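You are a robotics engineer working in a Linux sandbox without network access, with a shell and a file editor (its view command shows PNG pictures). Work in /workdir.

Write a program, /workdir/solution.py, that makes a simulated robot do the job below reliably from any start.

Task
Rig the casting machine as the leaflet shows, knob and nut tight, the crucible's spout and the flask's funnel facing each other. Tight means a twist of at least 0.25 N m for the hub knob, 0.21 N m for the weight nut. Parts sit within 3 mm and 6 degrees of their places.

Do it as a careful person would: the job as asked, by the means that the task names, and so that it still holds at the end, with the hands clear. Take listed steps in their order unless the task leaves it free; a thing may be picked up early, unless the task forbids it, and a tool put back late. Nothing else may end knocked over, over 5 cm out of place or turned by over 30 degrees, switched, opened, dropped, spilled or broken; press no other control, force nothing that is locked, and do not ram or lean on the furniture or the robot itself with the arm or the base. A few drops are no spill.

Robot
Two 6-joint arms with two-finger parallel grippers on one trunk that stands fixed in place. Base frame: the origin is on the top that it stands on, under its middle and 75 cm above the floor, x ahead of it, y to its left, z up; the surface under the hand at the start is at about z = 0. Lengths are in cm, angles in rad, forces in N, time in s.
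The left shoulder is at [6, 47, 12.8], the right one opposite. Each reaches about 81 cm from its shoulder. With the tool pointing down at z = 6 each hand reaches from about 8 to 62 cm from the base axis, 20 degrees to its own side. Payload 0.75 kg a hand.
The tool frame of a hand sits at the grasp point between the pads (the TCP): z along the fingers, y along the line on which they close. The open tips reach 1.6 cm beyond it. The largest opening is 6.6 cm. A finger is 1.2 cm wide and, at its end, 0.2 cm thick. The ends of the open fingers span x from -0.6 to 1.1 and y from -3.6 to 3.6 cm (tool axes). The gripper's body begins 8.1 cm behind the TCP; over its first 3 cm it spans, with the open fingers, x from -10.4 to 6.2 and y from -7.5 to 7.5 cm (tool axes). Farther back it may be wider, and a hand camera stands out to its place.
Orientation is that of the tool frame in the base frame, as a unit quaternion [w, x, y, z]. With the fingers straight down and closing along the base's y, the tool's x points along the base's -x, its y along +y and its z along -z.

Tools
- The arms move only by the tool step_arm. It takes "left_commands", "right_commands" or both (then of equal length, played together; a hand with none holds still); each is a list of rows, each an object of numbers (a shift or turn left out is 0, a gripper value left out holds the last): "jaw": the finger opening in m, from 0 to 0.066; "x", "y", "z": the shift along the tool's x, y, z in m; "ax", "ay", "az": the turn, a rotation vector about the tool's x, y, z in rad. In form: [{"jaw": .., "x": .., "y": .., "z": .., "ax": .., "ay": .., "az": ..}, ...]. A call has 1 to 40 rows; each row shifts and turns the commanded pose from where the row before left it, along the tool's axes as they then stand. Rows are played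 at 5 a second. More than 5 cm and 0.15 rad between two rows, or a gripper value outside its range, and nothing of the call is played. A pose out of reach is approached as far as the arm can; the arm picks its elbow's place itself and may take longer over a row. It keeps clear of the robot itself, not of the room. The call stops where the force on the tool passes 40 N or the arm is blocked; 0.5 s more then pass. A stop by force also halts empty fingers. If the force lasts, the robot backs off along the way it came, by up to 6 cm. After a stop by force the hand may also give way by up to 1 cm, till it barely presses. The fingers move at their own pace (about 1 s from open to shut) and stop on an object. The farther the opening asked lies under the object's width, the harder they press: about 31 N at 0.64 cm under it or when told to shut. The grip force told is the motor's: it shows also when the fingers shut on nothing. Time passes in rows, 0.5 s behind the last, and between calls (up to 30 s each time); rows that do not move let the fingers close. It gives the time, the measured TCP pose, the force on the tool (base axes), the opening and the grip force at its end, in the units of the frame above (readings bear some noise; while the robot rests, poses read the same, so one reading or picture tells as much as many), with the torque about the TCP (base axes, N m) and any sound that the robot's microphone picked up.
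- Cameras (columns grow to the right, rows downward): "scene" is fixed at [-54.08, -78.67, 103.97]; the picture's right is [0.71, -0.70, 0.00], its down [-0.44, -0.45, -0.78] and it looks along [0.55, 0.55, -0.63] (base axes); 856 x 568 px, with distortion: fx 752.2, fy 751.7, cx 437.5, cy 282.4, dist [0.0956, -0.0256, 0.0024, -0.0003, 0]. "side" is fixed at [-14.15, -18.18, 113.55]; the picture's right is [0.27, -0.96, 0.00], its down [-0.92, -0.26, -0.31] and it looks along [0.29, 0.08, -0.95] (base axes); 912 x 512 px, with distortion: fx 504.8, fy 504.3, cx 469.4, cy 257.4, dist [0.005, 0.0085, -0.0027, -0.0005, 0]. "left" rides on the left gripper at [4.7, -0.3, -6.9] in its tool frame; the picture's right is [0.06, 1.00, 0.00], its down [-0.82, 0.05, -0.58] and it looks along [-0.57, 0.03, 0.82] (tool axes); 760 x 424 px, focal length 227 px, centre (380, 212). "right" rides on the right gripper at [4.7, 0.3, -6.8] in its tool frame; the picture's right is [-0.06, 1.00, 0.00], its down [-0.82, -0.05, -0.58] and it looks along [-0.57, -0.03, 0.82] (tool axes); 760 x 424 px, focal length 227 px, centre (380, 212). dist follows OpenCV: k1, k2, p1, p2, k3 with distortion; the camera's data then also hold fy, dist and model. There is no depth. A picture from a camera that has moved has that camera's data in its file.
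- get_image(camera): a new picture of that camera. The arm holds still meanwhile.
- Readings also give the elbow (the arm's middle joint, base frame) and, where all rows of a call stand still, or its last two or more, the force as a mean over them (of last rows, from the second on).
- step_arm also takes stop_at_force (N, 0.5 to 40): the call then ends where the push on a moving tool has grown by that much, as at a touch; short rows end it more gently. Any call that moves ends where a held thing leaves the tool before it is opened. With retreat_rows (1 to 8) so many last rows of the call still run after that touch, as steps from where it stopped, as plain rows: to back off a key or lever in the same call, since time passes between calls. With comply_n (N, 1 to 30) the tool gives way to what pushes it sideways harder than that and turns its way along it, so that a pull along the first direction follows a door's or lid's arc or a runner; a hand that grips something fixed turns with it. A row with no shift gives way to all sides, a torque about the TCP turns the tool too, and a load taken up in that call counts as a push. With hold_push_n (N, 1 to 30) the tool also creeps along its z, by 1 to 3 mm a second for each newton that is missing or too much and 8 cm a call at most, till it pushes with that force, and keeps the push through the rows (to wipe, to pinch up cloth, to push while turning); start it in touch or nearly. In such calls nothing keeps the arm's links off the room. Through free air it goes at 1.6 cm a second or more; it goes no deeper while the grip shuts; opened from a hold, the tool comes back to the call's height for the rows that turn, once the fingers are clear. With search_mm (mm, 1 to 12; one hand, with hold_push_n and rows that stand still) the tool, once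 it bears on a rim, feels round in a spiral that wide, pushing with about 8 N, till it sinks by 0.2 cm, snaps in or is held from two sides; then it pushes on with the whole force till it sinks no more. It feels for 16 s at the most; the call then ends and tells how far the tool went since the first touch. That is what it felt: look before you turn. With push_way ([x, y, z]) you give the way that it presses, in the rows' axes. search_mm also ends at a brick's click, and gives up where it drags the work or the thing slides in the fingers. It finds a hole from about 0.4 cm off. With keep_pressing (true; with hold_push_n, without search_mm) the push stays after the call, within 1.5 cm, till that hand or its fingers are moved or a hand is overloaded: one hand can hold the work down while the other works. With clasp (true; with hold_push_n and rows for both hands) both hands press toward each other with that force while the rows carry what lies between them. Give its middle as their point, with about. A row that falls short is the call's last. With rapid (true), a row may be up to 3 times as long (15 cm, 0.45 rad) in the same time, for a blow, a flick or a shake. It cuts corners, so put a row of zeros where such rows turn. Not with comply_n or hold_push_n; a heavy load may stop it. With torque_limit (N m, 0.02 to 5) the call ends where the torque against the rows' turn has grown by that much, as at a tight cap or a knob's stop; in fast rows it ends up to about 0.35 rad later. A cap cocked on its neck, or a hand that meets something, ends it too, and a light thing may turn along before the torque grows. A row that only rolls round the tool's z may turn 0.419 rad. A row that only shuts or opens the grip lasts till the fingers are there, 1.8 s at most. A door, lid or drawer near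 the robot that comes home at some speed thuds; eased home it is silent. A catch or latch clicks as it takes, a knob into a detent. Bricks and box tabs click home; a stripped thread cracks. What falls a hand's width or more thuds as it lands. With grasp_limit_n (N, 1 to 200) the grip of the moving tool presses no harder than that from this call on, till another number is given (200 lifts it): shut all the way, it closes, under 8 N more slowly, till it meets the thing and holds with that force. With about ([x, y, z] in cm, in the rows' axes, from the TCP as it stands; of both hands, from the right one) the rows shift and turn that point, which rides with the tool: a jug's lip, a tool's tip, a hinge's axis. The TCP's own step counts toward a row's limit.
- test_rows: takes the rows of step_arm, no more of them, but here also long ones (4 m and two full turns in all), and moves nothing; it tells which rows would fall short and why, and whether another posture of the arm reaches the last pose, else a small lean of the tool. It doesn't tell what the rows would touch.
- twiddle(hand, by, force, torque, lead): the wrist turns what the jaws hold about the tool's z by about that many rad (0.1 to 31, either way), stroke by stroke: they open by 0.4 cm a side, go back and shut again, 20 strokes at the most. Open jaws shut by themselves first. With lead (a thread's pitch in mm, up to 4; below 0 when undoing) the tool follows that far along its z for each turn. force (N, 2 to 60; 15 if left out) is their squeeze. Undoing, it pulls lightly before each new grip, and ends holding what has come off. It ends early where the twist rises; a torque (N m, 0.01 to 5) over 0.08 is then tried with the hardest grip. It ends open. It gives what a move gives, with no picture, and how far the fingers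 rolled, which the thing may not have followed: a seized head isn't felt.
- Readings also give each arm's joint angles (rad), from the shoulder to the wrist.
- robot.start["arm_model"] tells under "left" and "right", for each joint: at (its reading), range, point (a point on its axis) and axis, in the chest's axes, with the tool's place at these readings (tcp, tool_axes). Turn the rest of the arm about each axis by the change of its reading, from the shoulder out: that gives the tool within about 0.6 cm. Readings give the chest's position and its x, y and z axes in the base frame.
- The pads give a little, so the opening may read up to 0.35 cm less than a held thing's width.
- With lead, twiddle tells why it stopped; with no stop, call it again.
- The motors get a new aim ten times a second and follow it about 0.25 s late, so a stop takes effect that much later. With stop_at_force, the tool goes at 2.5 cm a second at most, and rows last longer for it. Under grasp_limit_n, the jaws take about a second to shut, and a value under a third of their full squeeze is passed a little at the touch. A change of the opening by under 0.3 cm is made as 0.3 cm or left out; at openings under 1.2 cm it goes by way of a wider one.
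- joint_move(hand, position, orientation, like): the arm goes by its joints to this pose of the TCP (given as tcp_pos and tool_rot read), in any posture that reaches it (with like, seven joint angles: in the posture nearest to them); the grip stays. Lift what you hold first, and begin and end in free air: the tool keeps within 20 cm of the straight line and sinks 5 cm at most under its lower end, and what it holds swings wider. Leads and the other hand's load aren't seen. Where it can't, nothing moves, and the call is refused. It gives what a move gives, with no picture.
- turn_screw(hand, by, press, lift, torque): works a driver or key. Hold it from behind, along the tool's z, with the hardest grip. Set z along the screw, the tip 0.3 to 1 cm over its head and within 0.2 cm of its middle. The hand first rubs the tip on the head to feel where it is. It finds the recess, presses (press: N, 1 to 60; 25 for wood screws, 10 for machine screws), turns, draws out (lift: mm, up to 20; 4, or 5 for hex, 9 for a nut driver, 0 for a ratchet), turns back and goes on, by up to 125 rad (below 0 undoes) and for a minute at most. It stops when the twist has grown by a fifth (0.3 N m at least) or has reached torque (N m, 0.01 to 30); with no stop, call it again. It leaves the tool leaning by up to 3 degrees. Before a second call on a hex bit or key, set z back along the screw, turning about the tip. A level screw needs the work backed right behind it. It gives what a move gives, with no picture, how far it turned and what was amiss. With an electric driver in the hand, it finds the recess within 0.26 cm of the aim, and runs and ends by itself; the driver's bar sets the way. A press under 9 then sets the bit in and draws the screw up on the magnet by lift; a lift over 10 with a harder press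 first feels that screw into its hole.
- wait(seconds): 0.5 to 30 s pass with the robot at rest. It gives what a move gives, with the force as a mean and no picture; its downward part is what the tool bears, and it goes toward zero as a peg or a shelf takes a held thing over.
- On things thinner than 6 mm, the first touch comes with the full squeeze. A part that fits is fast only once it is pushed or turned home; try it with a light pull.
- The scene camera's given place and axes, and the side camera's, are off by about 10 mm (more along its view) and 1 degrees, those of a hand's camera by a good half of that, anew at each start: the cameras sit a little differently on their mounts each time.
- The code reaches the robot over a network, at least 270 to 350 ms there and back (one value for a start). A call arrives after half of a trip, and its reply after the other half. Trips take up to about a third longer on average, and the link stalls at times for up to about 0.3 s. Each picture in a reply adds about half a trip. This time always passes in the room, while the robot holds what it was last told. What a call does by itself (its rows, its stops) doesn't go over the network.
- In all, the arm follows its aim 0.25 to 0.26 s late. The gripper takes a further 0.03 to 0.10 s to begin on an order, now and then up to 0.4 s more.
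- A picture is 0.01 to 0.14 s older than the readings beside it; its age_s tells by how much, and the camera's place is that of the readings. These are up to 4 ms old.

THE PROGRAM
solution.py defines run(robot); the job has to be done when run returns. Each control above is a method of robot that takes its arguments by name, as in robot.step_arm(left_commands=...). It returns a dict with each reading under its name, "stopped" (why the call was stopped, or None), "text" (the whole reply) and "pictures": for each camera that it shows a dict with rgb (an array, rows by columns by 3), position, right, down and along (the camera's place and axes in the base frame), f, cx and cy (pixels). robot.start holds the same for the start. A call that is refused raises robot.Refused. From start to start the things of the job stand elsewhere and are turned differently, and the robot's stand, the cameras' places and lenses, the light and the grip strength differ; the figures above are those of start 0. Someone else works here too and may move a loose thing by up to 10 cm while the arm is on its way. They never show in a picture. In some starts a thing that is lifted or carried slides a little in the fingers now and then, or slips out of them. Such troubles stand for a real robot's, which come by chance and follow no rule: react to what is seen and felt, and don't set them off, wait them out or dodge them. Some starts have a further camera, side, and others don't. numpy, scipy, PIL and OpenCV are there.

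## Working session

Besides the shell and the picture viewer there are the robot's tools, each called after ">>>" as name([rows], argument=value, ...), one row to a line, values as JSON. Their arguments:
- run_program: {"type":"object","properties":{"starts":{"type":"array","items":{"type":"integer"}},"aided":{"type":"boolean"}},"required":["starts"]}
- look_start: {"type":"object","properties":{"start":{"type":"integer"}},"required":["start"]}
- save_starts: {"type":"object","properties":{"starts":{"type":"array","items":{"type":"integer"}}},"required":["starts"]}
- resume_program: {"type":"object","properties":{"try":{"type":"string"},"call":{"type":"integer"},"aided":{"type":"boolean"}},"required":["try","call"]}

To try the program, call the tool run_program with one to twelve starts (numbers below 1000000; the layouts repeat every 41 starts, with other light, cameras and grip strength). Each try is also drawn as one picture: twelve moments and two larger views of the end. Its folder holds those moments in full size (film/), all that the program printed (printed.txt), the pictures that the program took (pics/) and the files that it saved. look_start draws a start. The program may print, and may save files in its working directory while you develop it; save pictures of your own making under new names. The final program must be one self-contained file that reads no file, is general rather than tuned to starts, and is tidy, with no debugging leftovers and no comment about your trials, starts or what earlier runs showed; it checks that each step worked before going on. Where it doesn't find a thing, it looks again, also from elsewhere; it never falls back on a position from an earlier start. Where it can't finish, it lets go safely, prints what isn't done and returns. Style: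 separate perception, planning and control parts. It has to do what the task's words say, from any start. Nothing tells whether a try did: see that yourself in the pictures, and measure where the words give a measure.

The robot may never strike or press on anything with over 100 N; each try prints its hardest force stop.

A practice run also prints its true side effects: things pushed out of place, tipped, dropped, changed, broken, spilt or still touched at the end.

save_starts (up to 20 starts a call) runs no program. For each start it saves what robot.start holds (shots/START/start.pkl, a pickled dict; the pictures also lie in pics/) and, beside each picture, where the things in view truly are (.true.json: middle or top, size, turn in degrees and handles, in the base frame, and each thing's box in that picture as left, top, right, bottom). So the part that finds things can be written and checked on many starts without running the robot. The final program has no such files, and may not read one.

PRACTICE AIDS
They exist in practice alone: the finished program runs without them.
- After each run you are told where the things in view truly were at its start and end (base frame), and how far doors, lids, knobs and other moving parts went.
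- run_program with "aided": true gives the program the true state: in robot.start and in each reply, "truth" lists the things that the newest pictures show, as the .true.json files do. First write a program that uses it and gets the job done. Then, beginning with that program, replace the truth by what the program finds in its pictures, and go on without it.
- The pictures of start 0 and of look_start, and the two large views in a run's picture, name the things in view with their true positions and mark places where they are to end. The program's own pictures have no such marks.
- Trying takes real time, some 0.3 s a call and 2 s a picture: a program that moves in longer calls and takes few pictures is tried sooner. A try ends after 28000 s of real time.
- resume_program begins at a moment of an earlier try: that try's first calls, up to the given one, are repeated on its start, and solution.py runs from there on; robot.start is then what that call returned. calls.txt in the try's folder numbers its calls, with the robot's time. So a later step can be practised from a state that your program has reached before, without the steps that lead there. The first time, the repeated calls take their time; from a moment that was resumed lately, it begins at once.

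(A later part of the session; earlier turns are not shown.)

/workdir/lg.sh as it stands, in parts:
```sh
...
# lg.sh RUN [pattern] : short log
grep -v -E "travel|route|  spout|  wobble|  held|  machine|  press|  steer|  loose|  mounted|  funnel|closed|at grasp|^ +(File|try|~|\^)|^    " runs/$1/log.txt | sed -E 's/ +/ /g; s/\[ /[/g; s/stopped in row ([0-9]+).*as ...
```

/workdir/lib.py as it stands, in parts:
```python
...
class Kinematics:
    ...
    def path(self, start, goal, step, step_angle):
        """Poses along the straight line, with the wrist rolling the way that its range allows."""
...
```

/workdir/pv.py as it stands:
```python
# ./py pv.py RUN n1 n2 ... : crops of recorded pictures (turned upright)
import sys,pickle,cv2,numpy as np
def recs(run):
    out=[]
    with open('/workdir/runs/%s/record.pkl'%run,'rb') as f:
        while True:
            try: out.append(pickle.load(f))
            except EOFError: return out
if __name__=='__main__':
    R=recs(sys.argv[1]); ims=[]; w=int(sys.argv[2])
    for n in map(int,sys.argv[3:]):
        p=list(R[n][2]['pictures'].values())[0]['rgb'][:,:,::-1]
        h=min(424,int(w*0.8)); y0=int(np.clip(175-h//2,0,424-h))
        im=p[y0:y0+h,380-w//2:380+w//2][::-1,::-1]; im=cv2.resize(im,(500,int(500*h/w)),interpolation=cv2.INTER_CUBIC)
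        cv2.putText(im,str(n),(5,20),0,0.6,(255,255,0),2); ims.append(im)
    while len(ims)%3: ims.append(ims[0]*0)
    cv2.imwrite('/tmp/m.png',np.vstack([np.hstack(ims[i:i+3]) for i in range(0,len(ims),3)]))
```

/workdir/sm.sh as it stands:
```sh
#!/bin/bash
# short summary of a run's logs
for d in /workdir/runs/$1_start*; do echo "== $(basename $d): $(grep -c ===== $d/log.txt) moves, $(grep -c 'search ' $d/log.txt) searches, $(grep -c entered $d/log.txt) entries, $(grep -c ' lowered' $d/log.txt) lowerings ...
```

View /workdir/runs/043_start136/film.png

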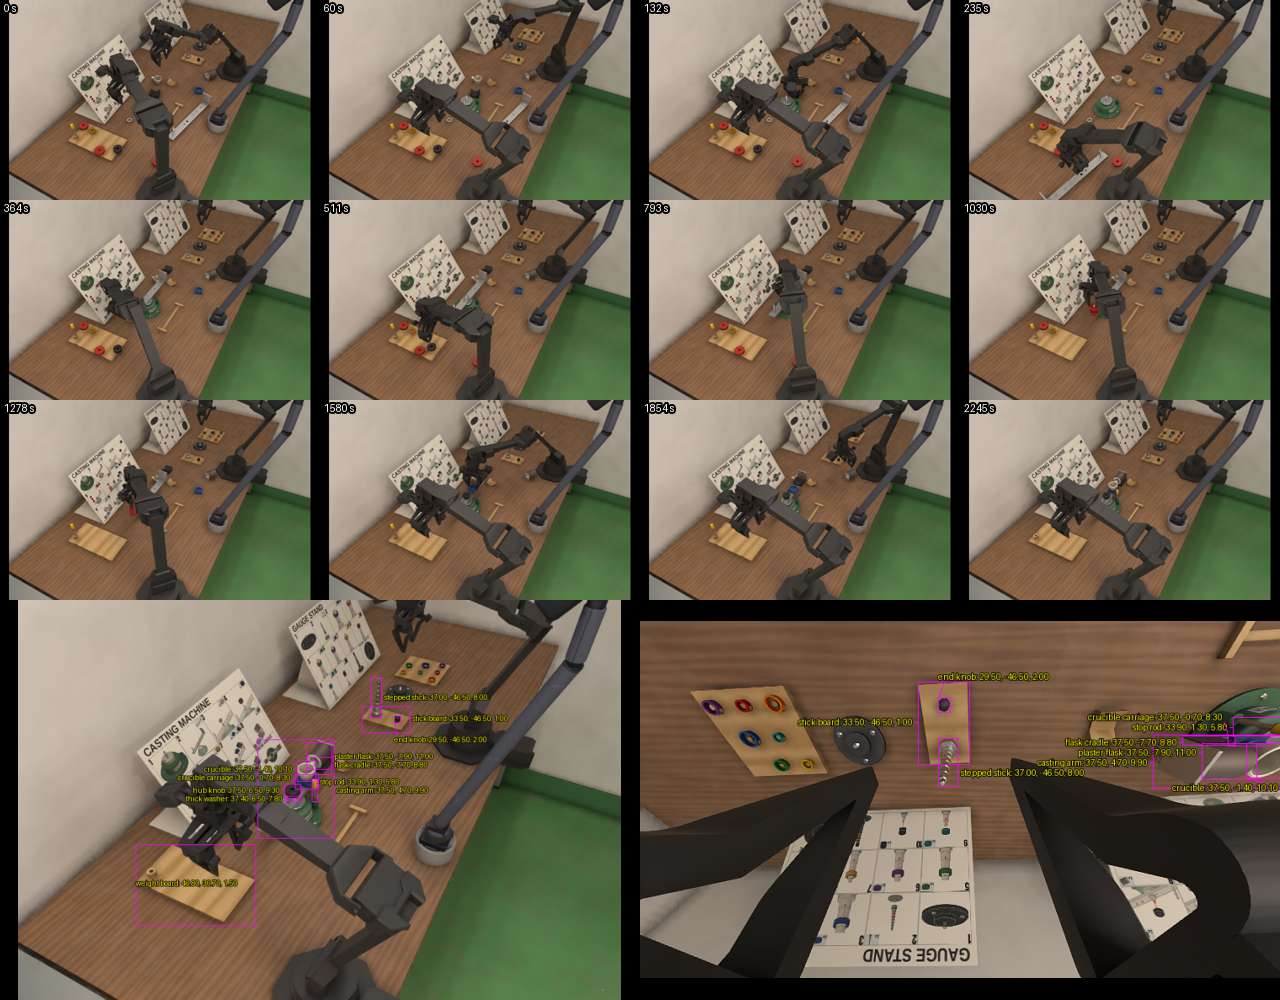

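>>> run_program(starts=[137,138,139,140,141,142,143,144], aided=true)

```text
start 137: the program ran to its end; ended at 2166 s after 958 calls; force stops 0; side effects: none; picture: runs/044_start137/film.png
truly, at the start (base frame, cm): casting arm middle [20.2, -11.7, 4.8], turned 97.0 degrees; thick washer middle [38.4, 35.0, 0.4], turned -158.0 degrees; counterweight middle [41.1, 3.3, 1.5], turned -89.0 degrees; counterweight middle [49.8, 36.0, 0.7], turned 113.0 degrees; counterweight middle [55.2, 21.5, 0.7], turned -167.0 degrees; stop rod middle [42.0, 26.2, 6.0], turned -89.0 degrees; flask cradle middle [22.3, -34.2, 1.4], turned -165.0 degrees; plaster flask middle [30.7, -14.8, 2.5], turned 101.0 degrees; crucible carriage middle [36.4, -37.9, 0.9], turned 32.0 degrees; crucible middle [39.2, -16.1, 1.9], turned -76.0 degrees; hub knob middle [9.1, -0.8, 1.1], turned 9.0 degrees; weight nut middle [44.4, 9.1, 0.8], turned -170.0 degrees; flask chock middle [34.5, -28.0, 1.2], turned -90.0 degrees; arm rest middle [22.2, -3.1, 0.6], turned -88.0 degrees; weight board middle [32.1, 22.4, 1.5], turned -89.0 degrees; casting machine leaflet middle [60.7, -6.8, 13.3], turned -92.0 degrees
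truly, at the end (base frame, cm): casting arm middle [37.5, -5.3, 9.9], turned -90.0 degrees; thick washer middle [37.5, -3.4, 7.8], turned -142.0 degrees; counterweight middle [37.6, 8.0, 9.5], turned 6.0 degrees; counterweight middle [37.6, 8.0, 8.1], turned -157.0 degrees; counterweight middle [37.5, 8.0, 10.9], turned 38.0 degrees; stop rod middle [33.9, -8.7, 5.8], turned -26.0 degrees; flask cradle middle [37.4, -17.7, 8.8], turned -91.0 degrees; plaster flask middle [37.4, -17.7, 11.0], turned -91.0 degrees; crucible carriage middle [37.4, -10.8, 8.3], turned -90.0 degrees; crucible middle [37.4, -11.5, 10.2], turned -91.0 degrees; hub knob middle [37.5, -3.5, 9.3], turned -95.0 degrees; weight nut middle [37.6, 8.0, 12.4], turned 123.0 degrees; stepped stick middle [37.0, -56.5, 8.0], turned -90.0 degrees; end knob middle [29.5, -56.5, 2.0], turned -90.0 degrees; stick board middle [33.5, -56.5, 1.0], turned -90.0 degrees; flask chock middle [34.5, -28.0, 1.2], turned -90.0 degrees
Trouble: the left arm was held up (stopped in row 26 (left hand): the held thing left the tool; the commanded pose is now the measured one)
The machine is rigged.
calls 958 cpu 72 MB 289

start 138: the program ran to its end; ended at 2330 s after 993 calls; force stops 0; side effects: none; picture: runs/044_start138/film.png
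truly, at the start (base frame, cm): casting arm middle [15.5, -0.9, 3.7], turned -93.0 degrees; thick washer middle [18.6, 28.1, 0.4], turned -31.0 degrees; counterweight middle [54.7, 23.0, 0.7], turned -166.0 degrees; counterweight middle [9.0, 22.5, 0.7], turned -78.0 degrees; counterweight middle [44.6, 5.1, 0.7], turned 65.0 degrees; stop rod middle [44.9, 20.8, 6.0], turned -90.0 degrees; flask cradle middle [41.6, -16.5, 1.4], turned 165.0 degrees; plaster flask middle [25.1, -19.2, 2.5], turned -165.0 degrees; crucible carriage middle [23.6, -38.4, 0.9], turned 147.0 degrees; crucible middle [38.9, -36.8, 1.9], turned 138.0 degrees; hub knob middle [32.4, 40.1, 1.1], turned -27.0 degrees; weight nut middle [34.3, 9.2, 1.4], turned -4.0 degrees; flask chock middle [34.5, -28.0, 1.2], turned -90.0 degrees; arm rest middle [21.3, -2.7, 0.6], turned -99.0 degrees; weight board middle [34.9, 17.3, 1.5], turned -90.0 degrees; casting machine leaflet middle [60.5, -3.5, 13.3], turned -89.0 degrees
truly, at the end (base frame, cm): casting arm middle [37.5, -5.3, 9.9], turned -90.0 degrees; thick washer middle [37.5, -3.5, 7.8], turned 22.0 degrees; counterweight middle [37.6, 8.0, 10.9], turned 138.0 degrees; counterweight middle [37.6, 8.0, 9.5], turned 98.0 degrees; counterweight middle [37.6, 8.0, 8.1], turned 21.0 degrees; stop rod middle [33.9, -8.7, 5.8], turned -9.0 degrees; flask cradle middle [37.5, -17.6, 8.7], turned -90.0 degrees; plaster flask middle [37.5, -17.8, 11.0], turned -90.0 degrees; crucible carriage middle [37.5, -10.7, 8.3], turned 90.0 degrees; crucible middle [37.5, -11.4, 10.1], turned -90.0 degrees; hub knob middle [37.5, -3.5, 9.3], turned -5.0 degrees; weight nut middle [37.6, 8.0, 12.4], turned 108.0 degrees; stepped stick middle [37.0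, -56.5, 8.0], turned -90.0 degrees; end knob middle [29.5, -56.5, 2.0], turned -90.0 degrees; stick board middle [33.5, -56.5, 1.0], turned -90.0 degrees; flask chock middle [34.5, -28.0, 1.2], turned -90.0 degrees
Trouble: the right arm was held up (stopped in row 8 (right hand): the held thing left the tool; the commanded pose is now the measured one)
Trouble: the left arm was held up (stopped in row 22 (left hand): the held thing left the tool; the commanded pose is now the measured one)
Trouble: the left arm was held up (stopped in row 6 (left hand): the held thing left the tool; the commanded pose is now the measured one)
The machine is rigged.
calls 993 cpu 91 MB 279

start 139: the program ran to its end; ended at 2036 s after 865 calls; force stops 0; side effects: none; picture: runs/044_start139/film.png
truly, at the start (base frame, cm): casting arm middle [47.2, 9.6, 4.0], turned 99.0 degrees; thick washer middle [15.7, -3.6, 0.4], turned 99.0 degrees; counterweight middle [36.9, 42.6, 0.7], turned 177.0 degrees; counterweight middle [31.6, 18.5, 0.7], turned 169.0 degrees; counterweight middle [23.9, 18.3, 1.5], turned 128.0 degrees; stop rod middle [45.5, 37.0, 6.0], turned -90.0 degrees; flask cradle middle [32.1, -5.2, 1.4], turned 169.0 degrees; plaster flask middle [44.6, -12.7, 2.5], turned 26.0 degrees; crucible carriage middle [19.7, -35.0, 0.9], turned -123.0 degrees; crucible middle [15.9, -23.0, 1.9], turned -153.0 degrees; hub knob middle [30.0, 50.0, 1.1], turned -36.0 degrees; weight nut middle [58.9, 32.4, 0.8], turned 5.0 degrees; arm rest middle [23.0, 6.5, 0.6], turned -90.0 degrees; flask chock middle [34.5, -18.0, 1.2], turned -90.0 degrees; weight board middle [35.5, 33.5, 1.5], turned -90.0 degrees; casting machine leaflet middle [61.9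, 6.5, 13.3], turned -90.0 degrees
truly, at the end (base frame, cm): casting arm middle [37.5, 4.7, 9.9], turned -90.0 degrees; thick washer middle [37.5, 6.5, 7.8], turned -158.0 degrees; counterweight middle [37.6, 18.0, 9.5], turned -143.0 degrees; counterweight middle [37.7, 18.0, 10.9], turned 59.0 degrees; counterweight middle [37.7, 18.0, 8.1], turned -31.0 degrees; stop rod middle [33.9, 1.3, 5.8], turned -126.0 degrees; flask cradle middle [37.4, -7.7, 8.8], turned 89.0 degrees; plaster flask middle [37.4, -7.5, 11.0], turned -91.0 degrees; crucible carriage middle [37.5, -0.6, 8.3], turned 90.0 degrees; crucible middle [37.5, -1.3, 10.2], turned -89.0 degrees; hub knob middle [37.5, 6.5, 9.3], turned -31.0 degrees; weight nut middle [37.6, 18.0, 12.4], turned -55.0 degrees; stepped stick middle [37.0, -46.5, 8.0], turned -90.0 degrees; end knob middle [29.5, -46.5, 2.0], turned -90.0 degrees; stick board middle [33.5, -46.5, 1.0], turned -90.0 degrees; weight board middle [35.5, 33.5, 1.5], turned -90.0 degrees
The machine is rigged.
calls 865 cpu 64 MB 263

start 140: the program ran to its end; ended at 2231 s after 969 calls; force stops 0; side effects: none; picture: runs/044_start140/film.png
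truly, at the start (base frame, cm): casting arm middle [23.6, 8.6, 4.7], turned -98.0 degrees; thick washer middle [42.7, 52.9, 0.4], turned -128.0 degrees; counterweight middle [7.4, 19.6, 0.7], turned -141.0 degrees; counterweight middle [25.6, 29.3, 0.7], turned -92.0 degrees; counterweight middle [37.1, 23.1, 0.7], turned 107.0 degrees; stop rod middle [40.5, 42.0, 6.0], turned -90.0 degrees; flask cradle middle [22.1, -22.7, 1.4], turned 140.0 degrees; plaster flask middle [11.6, -19.2, 2.5], turned 63.0 degrees; crucible carriage middle [38.4, -5.3, 0.9], turned -155.0 degrees; crucible middle [33.0, -24.1, 1.9], turned -61.0 degrees; hub knob middle [4.9, 28.0, 1.1], turned 17.0 degrees; weight nut middle [52.9, 39.5, 0.8], turned -144.0 degrees; flask chock middle [29.5, -13.0, 1.2], turned -90.0 degrees; arm rest middle [18.0, 11.5, 0.6], turned -90.0 degrees; casting machine leaflet middle [54.7, 9.8, 13.3], turned -91.0 degrees; weight board middle [30.5, 38.5, 1.5], turned -90.0 degrees
truly, at the end (base frame, cm): casting arm middle [32.4, 9.7, 9.9], turned -91.0 degrees; thick washer middle [32.5, 11.5, 7.8], turned 37.0 degrees; counterweight middle [32.7, 23.0, 10.9], turned -143.0 degrees; counterweight middle [32.7, 23.0, 9.5], turned -129.0 degrees; counterweight middle [32.7, 23.0, 8.1], turned 22.0 degrees; stop rod middle [28.9, 6.3, 5.8], turned -128.0 degrees; flask cradle middle [32.3, -2.6, 8.8], turned 89.0 degrees; plaster flask middle [32.3, -2.7, 11.0], turned -91.0 degrees; crucible carriage middle [32.4, 4.4, 8.3], turned -90.0 degrees; crucible middle [32.4, 3.7, 10.2], turned -91.0 degrees; hub knob middle [32.5, 11.5, 9.3], turned 156.0 degrees; weight nut middle [32.7, 23.0, 12.4], turned 134.0 degrees; stepped stick middle [32.0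, -41.5, 8.0], turned -90.0 degrees; end knob middle [24.5, -41.5, 2.0], turned -90.0 degrees; stick board middle [28.5, -41.5, 1.0], turned -90.0 degrees; weight board middle [30.5, 38.5, 1.5], turned -90.0 degrees
The machine is rigged.
calls 969 cpu 73 MB 275

start 141: the program ran to its end; ended at 2409 s after 1031 calls; force stops 0; side effects: none; picture: runs/044_start141/film.png
truly, at the start (base frame, cm): casting arm middle [21.2, 6.9, 4.9], turned -92.0 degrees; thick washer middle [38.4, 19.9, 0.4], turned 98.0 degrees; counterweight middle [54.0, 43.9, 0.7], turned -1.0 degrees; counterweight middle [10.4, 7.3, 0.7], turned 11.0 degrees; counterweight middle [30.8, 22.5, 0.7], turned 98.0 degrees; stop rod middle [44.6, 37.0, 6.0], turned -92.0 degrees; flask cradle middle [31.5, -9.5, 1.4], turned -82.0 degrees; plaster flask middle [45.0, -12.2, 2.5], turned -94.0 degrees; crucible carriage middle [22.8, -28.2, 0.9], turned 149.0 degrees; crucible middle [43.8, -31.9, 1.9], turned -26.0 degrees; hub knob middle [39.5, 39.3, 2.1], turned -107.0 degrees; weight nut middle [14.6, 33.8, 0.8], turned 19.0 degrees; arm rest middle [21.2, 6.9, 0.6], turned -92.0 degrees; flask chock middle [34.5, -18.0, 1.2], turned -90.0 degrees; casting machine leaflet middle [61.9, 6.5, 13.3], turned -90.0 degrees; weight board middle [34.5, 33.8, 1.5], turned -92.0 degrees
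truly, at the end (base frame, cm): casting arm middle [37.5, 4.7, 9.9], turned -90.0 degrees; thick washer middle [37.5, 6.5, 7.8], turned -142.0 degrees; counterweight middle [37.5, 18.0, 9.5], turned -82.0 degrees; counterweight middle [37.5, 17.9, 10.9], turned 98.0 degrees; counterweight middle [37.5, 18.0, 8.1], turned 178.0 degrees; stop rod middle [33.9, 1.3, 5.8], turned 15.0 degrees; flask cradle middle [37.4, -7.7, 8.8], turned -90.0 degrees; plaster flask middle [37.4, -7.6, 11.0], turned -90.0 degrees; crucible carriage middle [37.4, -0.7, 8.3], turned 90.0 degrees; crucible middle [37.4, -1.4, 10.2], turned -90.0 degrees; hub knob middle [37.5, 6.5, 9.3], turned 67.0 degrees; weight nut middle [37.5, 18.0, 12.4], turned 137.0 degrees; stepped stick middle [37.0, -46.5, 8.0], turned -90.0 degrees; end knob middle [29.5, -46.5, 2.0], turned -90.0 degrees; stick board middle [33.5, -46.5, 1.0], turned -90.0 degrees; weight board middle [34.5, 33.8, 1.5], turned -92.0 degrees
Trouble: the left arm was held up (stopped in row 13 (left hand): the held thing left the tool; the commanded pose is now the measured one)
Trouble: the right arm was held up (stopped in row 8 (right hand): the held thing left the tool; the commanded pose is now the measured one)
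The machine is rigged.
calls 1031 cpu 82 MB 312

start 142: the program ran to its end; ended at 2173 s after 921 calls; force stops 0; side effects: none; picture: runs/044_start142/film.png
truly, at the start (base frame, cm): casting arm middle [16.4, 11.3, 4.7], turned -73.0 degrees; thick washer middle [19.5, 48.4, 0.4], turned 156.0 degrees; counterweight middle [38.2, 52.0, 1.7], turned -168.0 degrees; counterweight middle [30.4, 30.0, 0.7], turned -86.0 degrees; counterweight middle [46.9, 45.5, 1.7], turned -102.0 degrees; stop rod middle [45.7, 52.1, 6.0], turned -80.0 degrees; flask cradle middle [44.2, -4.3, 1.4], turned -174.0 degrees; plaster flask middle [34.5, -17.4, 2.5], turned -24.0 degrees; crucible carriage middle [18.2, -18.5, 0.9], turned 160.0 degrees; crucible middle [21.5, -27.1, 1.9], turned 144.0 degrees; hub knob middle [39.1, 26.5, 1.1], turned 155.0 degrees; weight nut middle [47.1, 31.2, 0.8], turned 120.0 degrees; flask chock middle [34.5, -8.0, 1.2], turned -90.0 degrees; arm rest middle [16.0, 24.2, 0.6], turned -91.0 degrees; stepped stick middle [37.0, -36.5, 8.0], turned -90.0 degrees; casting machine leaflet middle [61.5, 15.1, 13.3], turned -92.0 degrees
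truly, at the end (base frame, cm): casting arm middle [37.5, 14.7, 9.9], turned -91.0 degrees; thick washer middle [37.5, 16.5, 7.8], turned 96.0 degrees; counterweight middle [37.6, 28.0, 8.1], turned 80.0 degrees; counterweight middle [37.7, 28.0, 10.9], turned -113.0 degrees; counterweight middle [37.7, 28.0, 9.5], turned 8.0 degrees; stop rod middle [33.9, 11.3, 5.8], turned -114.0 degrees; flask cradle middle [37.4, 2.3, 8.8], turned 90.0 degrees; plaster flask middle [37.4, 2.4, 11.0], turned -90.0 degrees; crucible carriage middle [37.5, 9.3, 8.3], turned -91.0 degrees; crucible middle [37.4, 8.6, 10.1], turned -94.0 degrees; hub knob middle [37.5, 16.5, 9.3], turned 162.0 degrees; weight nut middle [37.6, 28.0, 12.4], turned -28.0 degrees; stepped stick middle [37.0, -36.5, 8.0], turned -90.0 degrees; end knob middle [29.5, -36.5, 2.0], turned -90.0 degrees; weight board middle [36.4, 46.8, 1.5], turned -80.0 degrees; stick board middle [33.5, -36.5, 1.0], turned -90.0 degrees
The machine is rigged.
calls 921 cpu 72 MB 267

start 143: the program ran to its end; ended at 2814 s after 1156 calls; force stops 0; side effects: none; picture: runs/044_start143/film.png
truly, at the start (base frame, cm): casting arm middle [15.0, -4.3, 4.7], turned -80.0 degrees; thick washer middle [53.2, 26.6, 0.4], turned -49.0 degrees; counterweight middle [31.3, 22.6, 1.7], turned 95.0 degrees; counterweight middle [37.6, 38.6, 0.7], turned -70.0 degrees; counterweight middle [40.8, 12.4, 0.7], turned 158.0 degrees; stop rod middle [40.5, 32.0, 6.0], turned -90.0 degrees; flask cradle middle [35.1, -36.2, 1.4], turned -126.0 degrees; plaster flask middle [38.2, -21.5, 2.5], turned 131.0 degrees; crucible carriage middle [32.8, -12.0, 0.9], turned -27.0 degrees; crucible middle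 [8.4, -27.5, 1.9], turned -124.0 degrees; hub knob middle [30.1, 14.4, 1.1], turned -33.0 degrees; weight nut middle [41.8, 5.2, 0.8], turned -173.0 degrees; casting machine leaflet middle [56.5, 0.5, 13.3], turned -89.0 degrees; flask chock middle [29.5, -23.0, 1.2], turned -90.0 degrees; weight board middle [30.5, 28.5, 1.5], turned -90.0 degrees; arm rest middle [16.3, -7.6, 0.6], turned -104.0 degrees
truly, at the end (base frame, cm): casting arm middle [32.5, -0.3, 9.9], turned -91.0 degrees; thick washer middle [32.5, 1.5, 7.8], turned -50.0 degrees; counterweight middle [32.6, 12.9, 8.1], turned -3.0 degrees; counterweight middle [32.7, 13.0, 9.5], turned 159.0 degrees; counterweight middle [32.7, 13.0, 10.9], turned -115.0 degrees; stop rod middle [28.9, -3.7, 5.8], turned 103.0 degrees; flask cradle middle [32.4, -12.7, 8.8], turned 90.0 degrees; plaster flask middle [32.4, -12.6, 11.0], turned -90.0 degrees; crucible carriage middle [32.4, -5.6, 8.3], turned -91.0 degrees; crucible middle [32.4, -6.3, 10.2], turned -90.0 degrees; hub knob middle [32.5, 1.5, 9.3], turned 37.0 degrees; weight nut middle [32.6, 13.0, 12.4], turned 47.0 degrees; stepped stick middle [32.0, -51.5, 8.0], turned -90.0 degrees; end knob middle [24.5, -51.5, 2.0], turned -90.0 degrees; stick board middle [28.5, -51.5, 1.0], turned -90.0 degrees; weight board middle [30.4, 28.5, 1.5], turned -90.0 degrees
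Trouble: the right arm was held up (stopped in row 21 (right hand): the held thing left the tool; the commanded pose is now the measured one)
Trouble: the right arm was held up (stopped in row 8 (right hand): the held thing left the tool; the commanded pose is now the measured one)
Trouble: the right arm does not reach that far
Trouble: the hub knob does not get tight
Trouble: the fingers do not get down to the hub knob
Trouble: the right arm was held up (stopped in row 8 (right hand): the held thing left the tool; the commanded pose is now the measured one)
Trouble: the left arm was held up (stopped in row 13 (left hand): the held thing left the tool; the commanded pose is now the measured one)
The machine is rigged.
calls 1156 cpu 115 MB 284

start 144: the program ran to its end; ended at 2124 s after 932 calls; force stops 0; side effects: none; picture: runs/044_start144/film.png
truly, at the start (base frame, cm): casting arm middle [13.1, 1.8, 3.7], turned 76.0 degrees; thick washer middle [25.7, 21.7, 0.4], turned 108.0 degrees; counterweight middle [41.7, 23.3, 0.7], turned 147.0 degrees; counterweight middle [35.9, 41.2, 1.7], turned -29.0 degrees; counterweight middle [44.6, -2.0, 0.7], turned 160.0 degrees; stop rod middle [43.9, 38.6, 6.0], turned -103.0 degrees; flask cradle middle [39.8, -33.8, 1.4], turned 12.0 degrees; plaster flask middle [29.2, -32.1, 2.5], turned 115.0 degrees; crucible carriage middle [26.1, -18.4, 0.9], turned 136.0 degrees; crucible middle [35.6, -8.8, 1.9], turned 47.0 degrees; hub knob middle [54.8, 35.7, 1.1], turned 171.0 degrees; weight nut middle [32.4, 13.1, 1.2], turned -102.0 degrees; flask chock middle [34.5, -18.0, 1.2], turned -90.0 degrees; arm rest middle [23.0, 6.5, 0.6], turned -90.0 degrees; weight board middle [33.3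, 37.5, 1.5], turned -103.0 degrees; casting machine leaflet middle [61.9, 6.5, 13.3], turned -90.0 degrees
truly, at the end (base frame, cm): casting arm middle [37.5, 4.7, 9.9], turned -90.0 degrees; thick washer middle [37.5, 6.5, 7.8], turned 17.0 degrees; counterweight middle [37.6, 17.9, 10.9], turned 120.0 degrees; counterweight middle [37.7, 17.9, 8.1], turned 38.0 degrees; counterweight middle [37.6, 17.9, 9.5], turned -145.0 degrees; stop rod middle [33.9, 1.3, 5.8], turned -133.0 degrees; flask cradle middle [37.5, -7.7, 8.7], turned 89.0 degrees; plaster flask middle [37.5, -7.8, 11.0], turned -91.0 degrees; crucible carriage middle [37.5, -0.7, 8.3], turned -91.0 degrees; crucible middle [37.5, -1.4, 10.1], turned -91.0 degrees; hub knob middle [37.5, 6.5, 9.3], turned 114.0 degrees; weight nut middle [37.6, 18.0, 12.4], turned -40.0 degrees; stepped stick middle [37.0, -46.5, 8.0], turned -90.0 degrees; end knob middle [29.5, -46.5, 2.0], turned -90.0 degrees; stick board middle [33.5, -46.5, 1.0], turned -90.0 degrees; weight board middle [33.3, 37.5, 1.5], turned -104.0 degrees
The machine is rigged.
calls 932 cpu 75 MB 279
```

```bash
cd /workdir; ./sm.sh 044
```

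```text
== 044_start137: 18 moves, 1 searches, 12 entries, 13 lowerings
[155] TROUBLE the left arm was held up (the held thing left the tool|[159] lost washer|

== 044_start138: 20 moves, 4 searches, 12 entries, 15 lowerings
[64] TROUBLE the right arm was held up (the held thing left the tool|[68] lost cradle|[90] TROUBLE the left arm was held up (the held thing left the tool|[94] lost weight nut|[184] TROUBLE the left arm was held up (the held thing left the tool|[188] lost washer|[276] lost hub knob|

== 044_start139: 15 moves, 0 searches, 12 entries, 14 lowerings

== 044_start140: 17 moves, 2 searches, 12 entries, 14 lowerings
[36] missing ['weight nut']|[160] lost washer|

== 044_start141: 17 moves, 10 searches, 13 entries, 16 lowerings
[165] TROUBLE the left arm was held up (the held thing left the tool|[169] lost hub knob|[795] TROUBLE the right arm was held up (the held thing left the tool|[799] lost flask|

== 044_start142: 15 moves, 1 searches, 12 entries, 15 lowerings
[716] lost flask|

== 044_start143: 22 moves, 6 searches, 12 entries, 16 lowerings
[44] TROUBLE the right arm was held up (the held thing left the tool|[48] lost carriage|[88] TROUBLE the right arm was held up (the held thing left the tool|[92] lost carriage|[140] lost carriage|[234] TROUBLE the right arm does not reach that far |[463] TROUBLE the hub knob does not get tight |[472] TROUBLE the fingers do not get down to the hub knob |[885] TROUBLE the right arm was held up (the held thing left the tool|[889] lost cradle|[1064] TROUBLE the left arm was held up (the held thing left the tool|[1068] lost stop rod|

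== 044_start144: 17 moves, 1 searches, 12 entries, 14 lowerings
[162] lost washer|
```

```bash
cd /workdir; awk '/^\[2[0-9][0-9]\]|^\[[34][0-9][0-9]\]|^\[5[0-2][0-9]\]/' runs/044_start143/log.txt | grep -v -E "route|  held|  machine|  press|  steer|  loose|  mounted|  wobble" | sed -E 's/ +/ /g; s/\[ /[/g; s/stopped in row ([0-9]+).*asked[^[]*/TORQUE(\1) /' | cut -c1-170
```

```text
[205] lowered [0.1 -0.6 11.8 0.5 2.3 0.6] gap 3.60/27 F [-1.9 -4.9 0.2] Tz 0.10 j5 2.50
[222] lowered [0.1 0.4 16.6 6. 1.3 -0.1] gap 3.56/27 F [-2.8 -7.7 10.6] Tz 0.14 j5 2.58
[234] lowered [0.3 0. 16.4 5.7 0.3 0.8] gap 3.56/26 F [-3.4 -7.5 6.6] Tz 0.18 j5 2.65
[234] TROUBLE the right arm does not reach that far ['gap 6.59/0 F [-1.5 -0.2 -1.5] Tz 0.04 j5 0.10', 'gap 3.56/26 F [-3.4 -7.5 6.6] Tz 0.18 j5 2.65']
[238] ===== casting arm : casting arm cost 0.0 (1, 0, 12) 0.0 None [32.84 1.57 7.97] tilt 0.10
[243] at grasp [0.7 -0.6 -0.4 0.1 -0.1 0. ] gap 4.75/0 F [0.3 0.2 0.6] Tz -0.01 j5 -0.54
[244] closed gap 3.56/27 F [0.8 -0.4 0.8] Tz -0.07 j5 -0.54
[254] lowered [-0.3 -0.4 0.3 0.8 -0.4 -0.3] gap 3.56/27 F [0.1 -1.9 10.6] Tz 0.11 j5 -0.47
[254] centre -0.08 [-0.3 -0.4 0.3 0.8 -0.4 -0.3] gap 3.56/27 F [0.1 -1.9 10.6] Tz 0.11 j5 -0.47
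[258] placed casting arm [-0.5 -0.4 1.5 2.7 -0.4 -0.3] ('truth', [32.4, -0.4, 10.0], -90.0, 2)
[258] ===== washer : washer cost 4.2 (0, 2, 7) 1.3089969389957472 None [53.5 26.83 -0.03] tilt 0.00
[264] at grasp [1.2 -0.3 2.3 0.2 -0.2 -0.1] gap 4.18/0 F [0.4 -0.2 1. ] Tz 0.05 j5 1.75
[265] closed gap 2.88/27 F [0.1 0.6 5.9] Tz -0.01 j5 1.75
[271] hover [-1.7 -1.6 -4.6 -0.3 0.1 -0. ] gap 2.88/27 F [0. 0. 0.1] Tz -0.03 j5 2.48
[273] hover [0.4 -0.1 -0.2 -0.1 -0.4 -0. ] gap 2.88/27 F [0.2 -0.1 0.6] Tz -0.01 j5 2.46
[298] entered [0.4 -0.6 -3.7 0.8 0.2 0. ] gap 2.88/27 F [-0.5 1. -0.2] Tz -0.01 j5 2.47
[304] lowered [-0.8 -1.4 1.9 0.2 0.1 -0.3] gap 2.88/27 F [-0.2 1.3 3.7] Tz 0.03 j5 2.43
[308] placed washer [-0.8 -1. -1. 1.2 -1. 0. ] ('truth', [32.5, 1.4, 7.9], -50.0, 2)
[308] ===== hub knob : hub knob cost 0.1 (0, 0, 16) 2.8797932657906435 None [27.46 43.88 0.1 ] tilt 0.01
[314] at grasp [0. 0.5 -0.8 0.2 0.3 -0.4] gap 5.18/0 F [0.6 0.2 0.8] Tz -0.03 j5 -1.93
[315] closed gap 3.89/28 F [-0.1 0.3 4.2] Tz -0.02 j5 -1.93
[321] hover [0.2 -0.3 -6.4 0.1 -0.3 -0. ] gap 3.89/27 F [0.2 -0.1 0.4] Tz -0.10 j5 0.25
[323] hover [-0.6 -1.7 -0.4 -0.3 -0.4 -0. ] gap 3.89/28 F [0.1 -0.2 0.2] Tz 0.01 j5 0.25
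[346] touched [-0. -1.4 -0.7 0.7 0.2 -0.2] gap 3.89/27 F [0.4 -1.2 4.4] Tz -0.04 j5 0.25
[351] entered [-0.6 -0.9 -5.1 0.6 0.3 0. ] gap 3.89/27 F [0.2 -0.2 1.8] Tz 0.02 j5 0.25
[353] lowered [-0.4 -1.1 8.8 -0.1 0.3 0. ] gap 3.89/27 F [-1. 2.9 10.2] Tz -0.02 j5 0.25
[354] twist gap 3.89/28 F [0.2 0.4 -2.6] Tz -0.09 j5 -0.41 TORQUE(7) [2.3 -7.1 0.6 0.2 0.7 128.2]
[359] regrip height 0.93 [-0.2 0.1 -1.1 -0. -0.2 0. ]
[362] twist gap 3.85/27 F [0.5 -1.9 -2.8] Tz 0.05 j5 -2.65 [-0.8 0.1 0.2 0.4 0.4 -0.3]
[368] regrip height 0.79 [0.2 -0.1 1.3 0.1 -0.4 -0. ]
[371] twist gap 3.60/27 F [1.3 -3.2 -3. ] Tz 0.05 j5 -2.64 [-0.9 0.3 -0.3 0.3 0.3 0.1]
[377] regrip height 0.68 [0.3 -0.1 1.1 -0.1 -0.3 0. ]
[380] twist gap 3.78/27 F [1.5 -3.2 -2.6] Tz 0.09 j5 -2.64 [-0.3 0.2 -0.1 0.2 0. 0.1]
[386] regrip height 0.54 [-0.9 -1.6 1.1 -0. -0.1 0. ]
[389] twist gap 3.89/27 F [1.6 -3.4 0.1] Tz 0.08 j5 -2.65 [-0.3 0.1 -0.1 0.2 -0. -0. ]
[395] regrip height 0.41 [-2.6 -1.3 2.2 -0.2 -0.2 0. ]
[398] twist gap 3.67/23 F [1.5 -4.9 0.3] Tz 0.03 j5 -2.64 [0.4 -0.1 -0.3 0.1 0. -0. ]
[404] regrip height 0.29 [-0.1 -0.1 1.8 -0.2 -0.2 0. ]
[407] twist gap 3.60/23 F [1.9 -3.7 0.4] Tz 0.08 j5 -2.64 [-0.2 0.1 -0.3 0.4 0.1 0.2]
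[413] regrip height 0.16 [-1.9 1.1 -1.4 0.1 0.3 0. ]
[415] twist gap 3.85/27 F [-1.4 2.4 2.1] Tz -0.11 j5 2.38 TORQUE(4) [5.3 2.9 1.1 -0.2 0.2 -71.6]
[420] regrip height 0.14 [-0.5 -0.2 -0.5 -0.1 -0.1 0. ]
[422] twist gap 3.71/27 F [0.5 0.3 1. ] Tz 0.06 j5 1.40 [-0.1 -0.5 0.1 0.4 -0.1 -0.2]
[427] regrip height 0.11 [-1. 1.5 0.3 0.1 0.5 -0. ]
[429] twist gap 3.74/26 F [-1.5 2.4 -2.2] Tz 0.05 j5 1.30 [0.2 -0.6 -0. 0.1 -0.3 -0. ]
[434] regrip height 0.09 [0.3 0.2 -0.1 -0.2 -0.2 0. ]
[436] twist gap 3.89/27 F [-0.9 3.9 -3.2] Tz 0.08 j5 1.20 [0.2 -0.9 -0. 0.1 0.1 -0.2]
[441] regrip height 0.07 [-0.4 0.4 1.5 0.2 -0.3 -0. ]
[443] twist gap 3.60/27 F [-2.7 4.3 2.6] Tz 0.06 j5 1.11 [-0.2 -0.7 -0.2 0.4 0.3 0.1]
[448] regrip height 0.05 [-0.1 1.3 0.7 0. -0.2 -0. ]
[450] twist gap 3.85/27 F [-1.7 2.7 0.2] Tz 0.09 j5 1.02 [0.3 -0.4 -0.1 0.1 -0. 0.3]
[455] regrip height 0.03 [-0.5 -0.3 1.6 -0.2 0. 0. ]
[457] twist gap 3.85/27 F [-1.1 -0.1 1.9] Tz 0.09 j5 0.92 [-0.2 -0.6 -0.3 -0.1 0. 0.1]
[462] regrip height -0.00 [-0. 0.5 1.7 0.3 -0.2 -0. ]
[463] TROUBLE the hub knob does not get tight ['gap 3.60/27 F [0.7 -0.5 4.1] Tz 0.00 j5 1.42', 'gap 6.59/0 F [-0.1 0.2 -1.1] Tz 0.06 j5 0.13']
[467] ===== hub knob : hub knob cost 0.0 (0, 0, 1) 2.880893561865473 None [32.71 1.5 8.13] tilt 0.00
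[472] at grasp [0.4 0.1 5.6 -0.2 -0.1 0.1] gap 5.18/0 F [0.2 -0.2 1. ] Tz -0.01 j5 2.60
[472] TROUBLE the fingers do not get down to the hub knob ['gap 5.18/0 F [0.2 -0.2 1. ] Tz -0.01 j5 2.60', 'gap 6.59/0 F [-0.1 0.2 -1.1] Tz 0.06 j5 0.13']
[473] ===== hub knob : hub knob cost 0.1 (0, 0, 8) 2.8792920902996513 None [32.76 1.54 8.29] tilt 0.01
[479] at grasp [-0.2 0.9 1.8 0.1 -0.2 -0.1] gap 5.18/0 F [-0. 0.1 1. ] Tz -0.04 j5 -1.84
[480] closed gap 3.67/27 F [0. -0.5 0.8] Tz -0.01 j5 -1.84
[484] lowered [-0.8 -0.2 0.7 0. -0.2 -0.3] gap 3.67/26 F [-0.8 0.7 9.7] Tz 0.03 j5 -1.85
[485] twist gap 3.67/27 F [2.8 -5.2 0.7] Tz 0.08 j5 -2.66 [-0.3 -0.5 -0.1 -0. 0.1 -0.1]
[491] regrip height 0.05 [-0.5 2.3 -1.1 0.1 0. 0. ]
[493] twist gap 3.85/27 F [-1.6 3. 0.8] Tz -0.14 j5 1.97 TORQUE(7) [7.5 2.1 1.1 -0.4 0.4 -95.3]
[498] regrip height 0.01 [-0.9 -0.6 0.2 -0.1 -0.2 0. ]
[500] twist gap 3.85/27 F [1.1 -0.4 0.4] Tz -0.10 j5 1.83 TORQUE(7) [-0.4 0.3 0.1 0.2 0.1 24.7]
[504] placed hub knob [-1. -0.2 0.6 0. -0.5 -0. ] ('truth', [32.5, 1.5, 9.3], 37.0, 0)
[504] ===== weight : weight cost 0.3 (0, 0, 1) 6.021385919380436 None [31.52 22.73 1.05] tilt 0.00
[509] at grasp [0.9 0. 0.4 0.1 0.1 -0.4] gap 5.83/0 F [0.5 -0.2 0.9] Tz -0.02 j5 0.90
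[510] closed gap 4.54/27 F [0. -0.5 3.9] Tz -0.05 j5 0.90
[516] hover [-0.6 0.5 -6.4 -0.3 0. -0. ] gap 4.54/27 F [0.2 0.3 -0.6] Tz -0.02 j5 -0.66
[518] hover [-0.5 -1.2 -0.7 0.4 0.1 0. ] gap 4.54/27 F [0.4 0.2 -0.6] Tz -0.02 j5 -0.67
```

```bash
cd /workdir && grep -E "search|lost|TROUBLE" runs/044_start141/log.txt | sed -E 's/ +/ /g; s/\[ /[/g' | cut -c1-200; ./py - <<'E'
import sys; sys.path.insert(0,'/workdir')
from pv import recs
R=recs('044_start141')
last=None
for n in range(150,260):
    for t in R[n][2].get('truth') or []:
        if t['name']=='hub knob':
            k=(t['centre'],t['tilt'])
            if k!=last: print(n,k); last=k
E
```

```text
[165] TROUBLE the left arm was held up (stopped in row 13 (left hand): the held thing left the tool; the commanded pose is now the measured one) ['gap 0.00/18 F [1.8 -1.1 -0.1] Tz 0.04 j5 1.80', 'gap 
[169] lost hub knob
[181] search hub knob [32.57 31.49 6. ] []
[188] search hub knob [32.57 31.49 6. ] []
[194] search hub knob [35. 36. 6.] []
[194] search hub knob [35. 36. 6.] []
[194] search hub knob [15.24 49.42 6.21] []
[194] search hub knob [15.24 49.42 6.21] []
[199] search hub knob [15.81 41.82 1.85] []
[199] search hub knob [15.81 41.82 1.85] []
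[211] search hub knob [16. 36. 6.] [(array([40.1 , 31.5 , 1.09]), '0.00', ('truth', [39.1, 31.4, 2.1], -120.0, 0))]
[795] TROUBLE the right arm was held up (stopped in row 8 (right hand): the held thing left the tool; the commanded pose is now the measured one) ['gap 6.60/0 F [-0.4 0.1 -1.2] Tz 0.02 j5 0.13', 'gap 
[799] lost flask
[813] search flask [46.17 -12.14 6. ] [(array([45.79, -12.65, 2.52]), '0.01', ('truth', [44.6, -12.7, 2.5], -94.0, 6))]
150 ([39.5, 39.3, 2.1], 0)
162 ([39.4, 39.4, 2.1], 0)
163 ([39.4, 39.4, 5.1], 1)
165 ([34.0, 33.8, 2.1], 0)
176 ([39.1, 31.4, 2.1], 0)
219 ([39.2, 31.6, 2.1], 0)
220 ([39.1, 31.7, 5.0], 0)
221 ([39.1, 31.6, 5.1], 0)
222 ([37.5, 6.8, 14.5], 1)
225 ([37.3, 6.6, 10.8], 1)
227 ([37.8, 6.3, 11.7], 1)
229 ([37.5, 6.5, 11.5], 1)
231 ([37.3, 6.6, 11.3], 0)
232 ([37.4, 6.5, 11.1], 0)
234 ([37.5, 6.5, 11.1], 0)
236 ([37.6, 6.4, 11.1], 0)
237 ([37.5, 6.5, 11.0], 0)
238 ([37.6, 6.4, 10.9], 0)
240 ([37.4, 6.6, 10.7], 1)
241 ([37.5, 6.6, 10.7], 1)
242 ([37.6, 6.4, 10.7], 0)
243 ([37.5, 6.3, 10.7], 0)
245 ([37.6, 6.3, 10.7], 0)
247 ([37.4, 6.2, 12.1], 0)
249 ([37.5, 6.6, 11.9], 0)
251 ([37.5, 6.5, 11.4], 0)
253 ([37.5, 6.5, 11.3], 0)
254 ([37.5, 6.5, 11.2], 0)
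256 ([37.4, 6.5, 10.9], 0)
257 ([37.5, 6.5, 10.9], 0)
```

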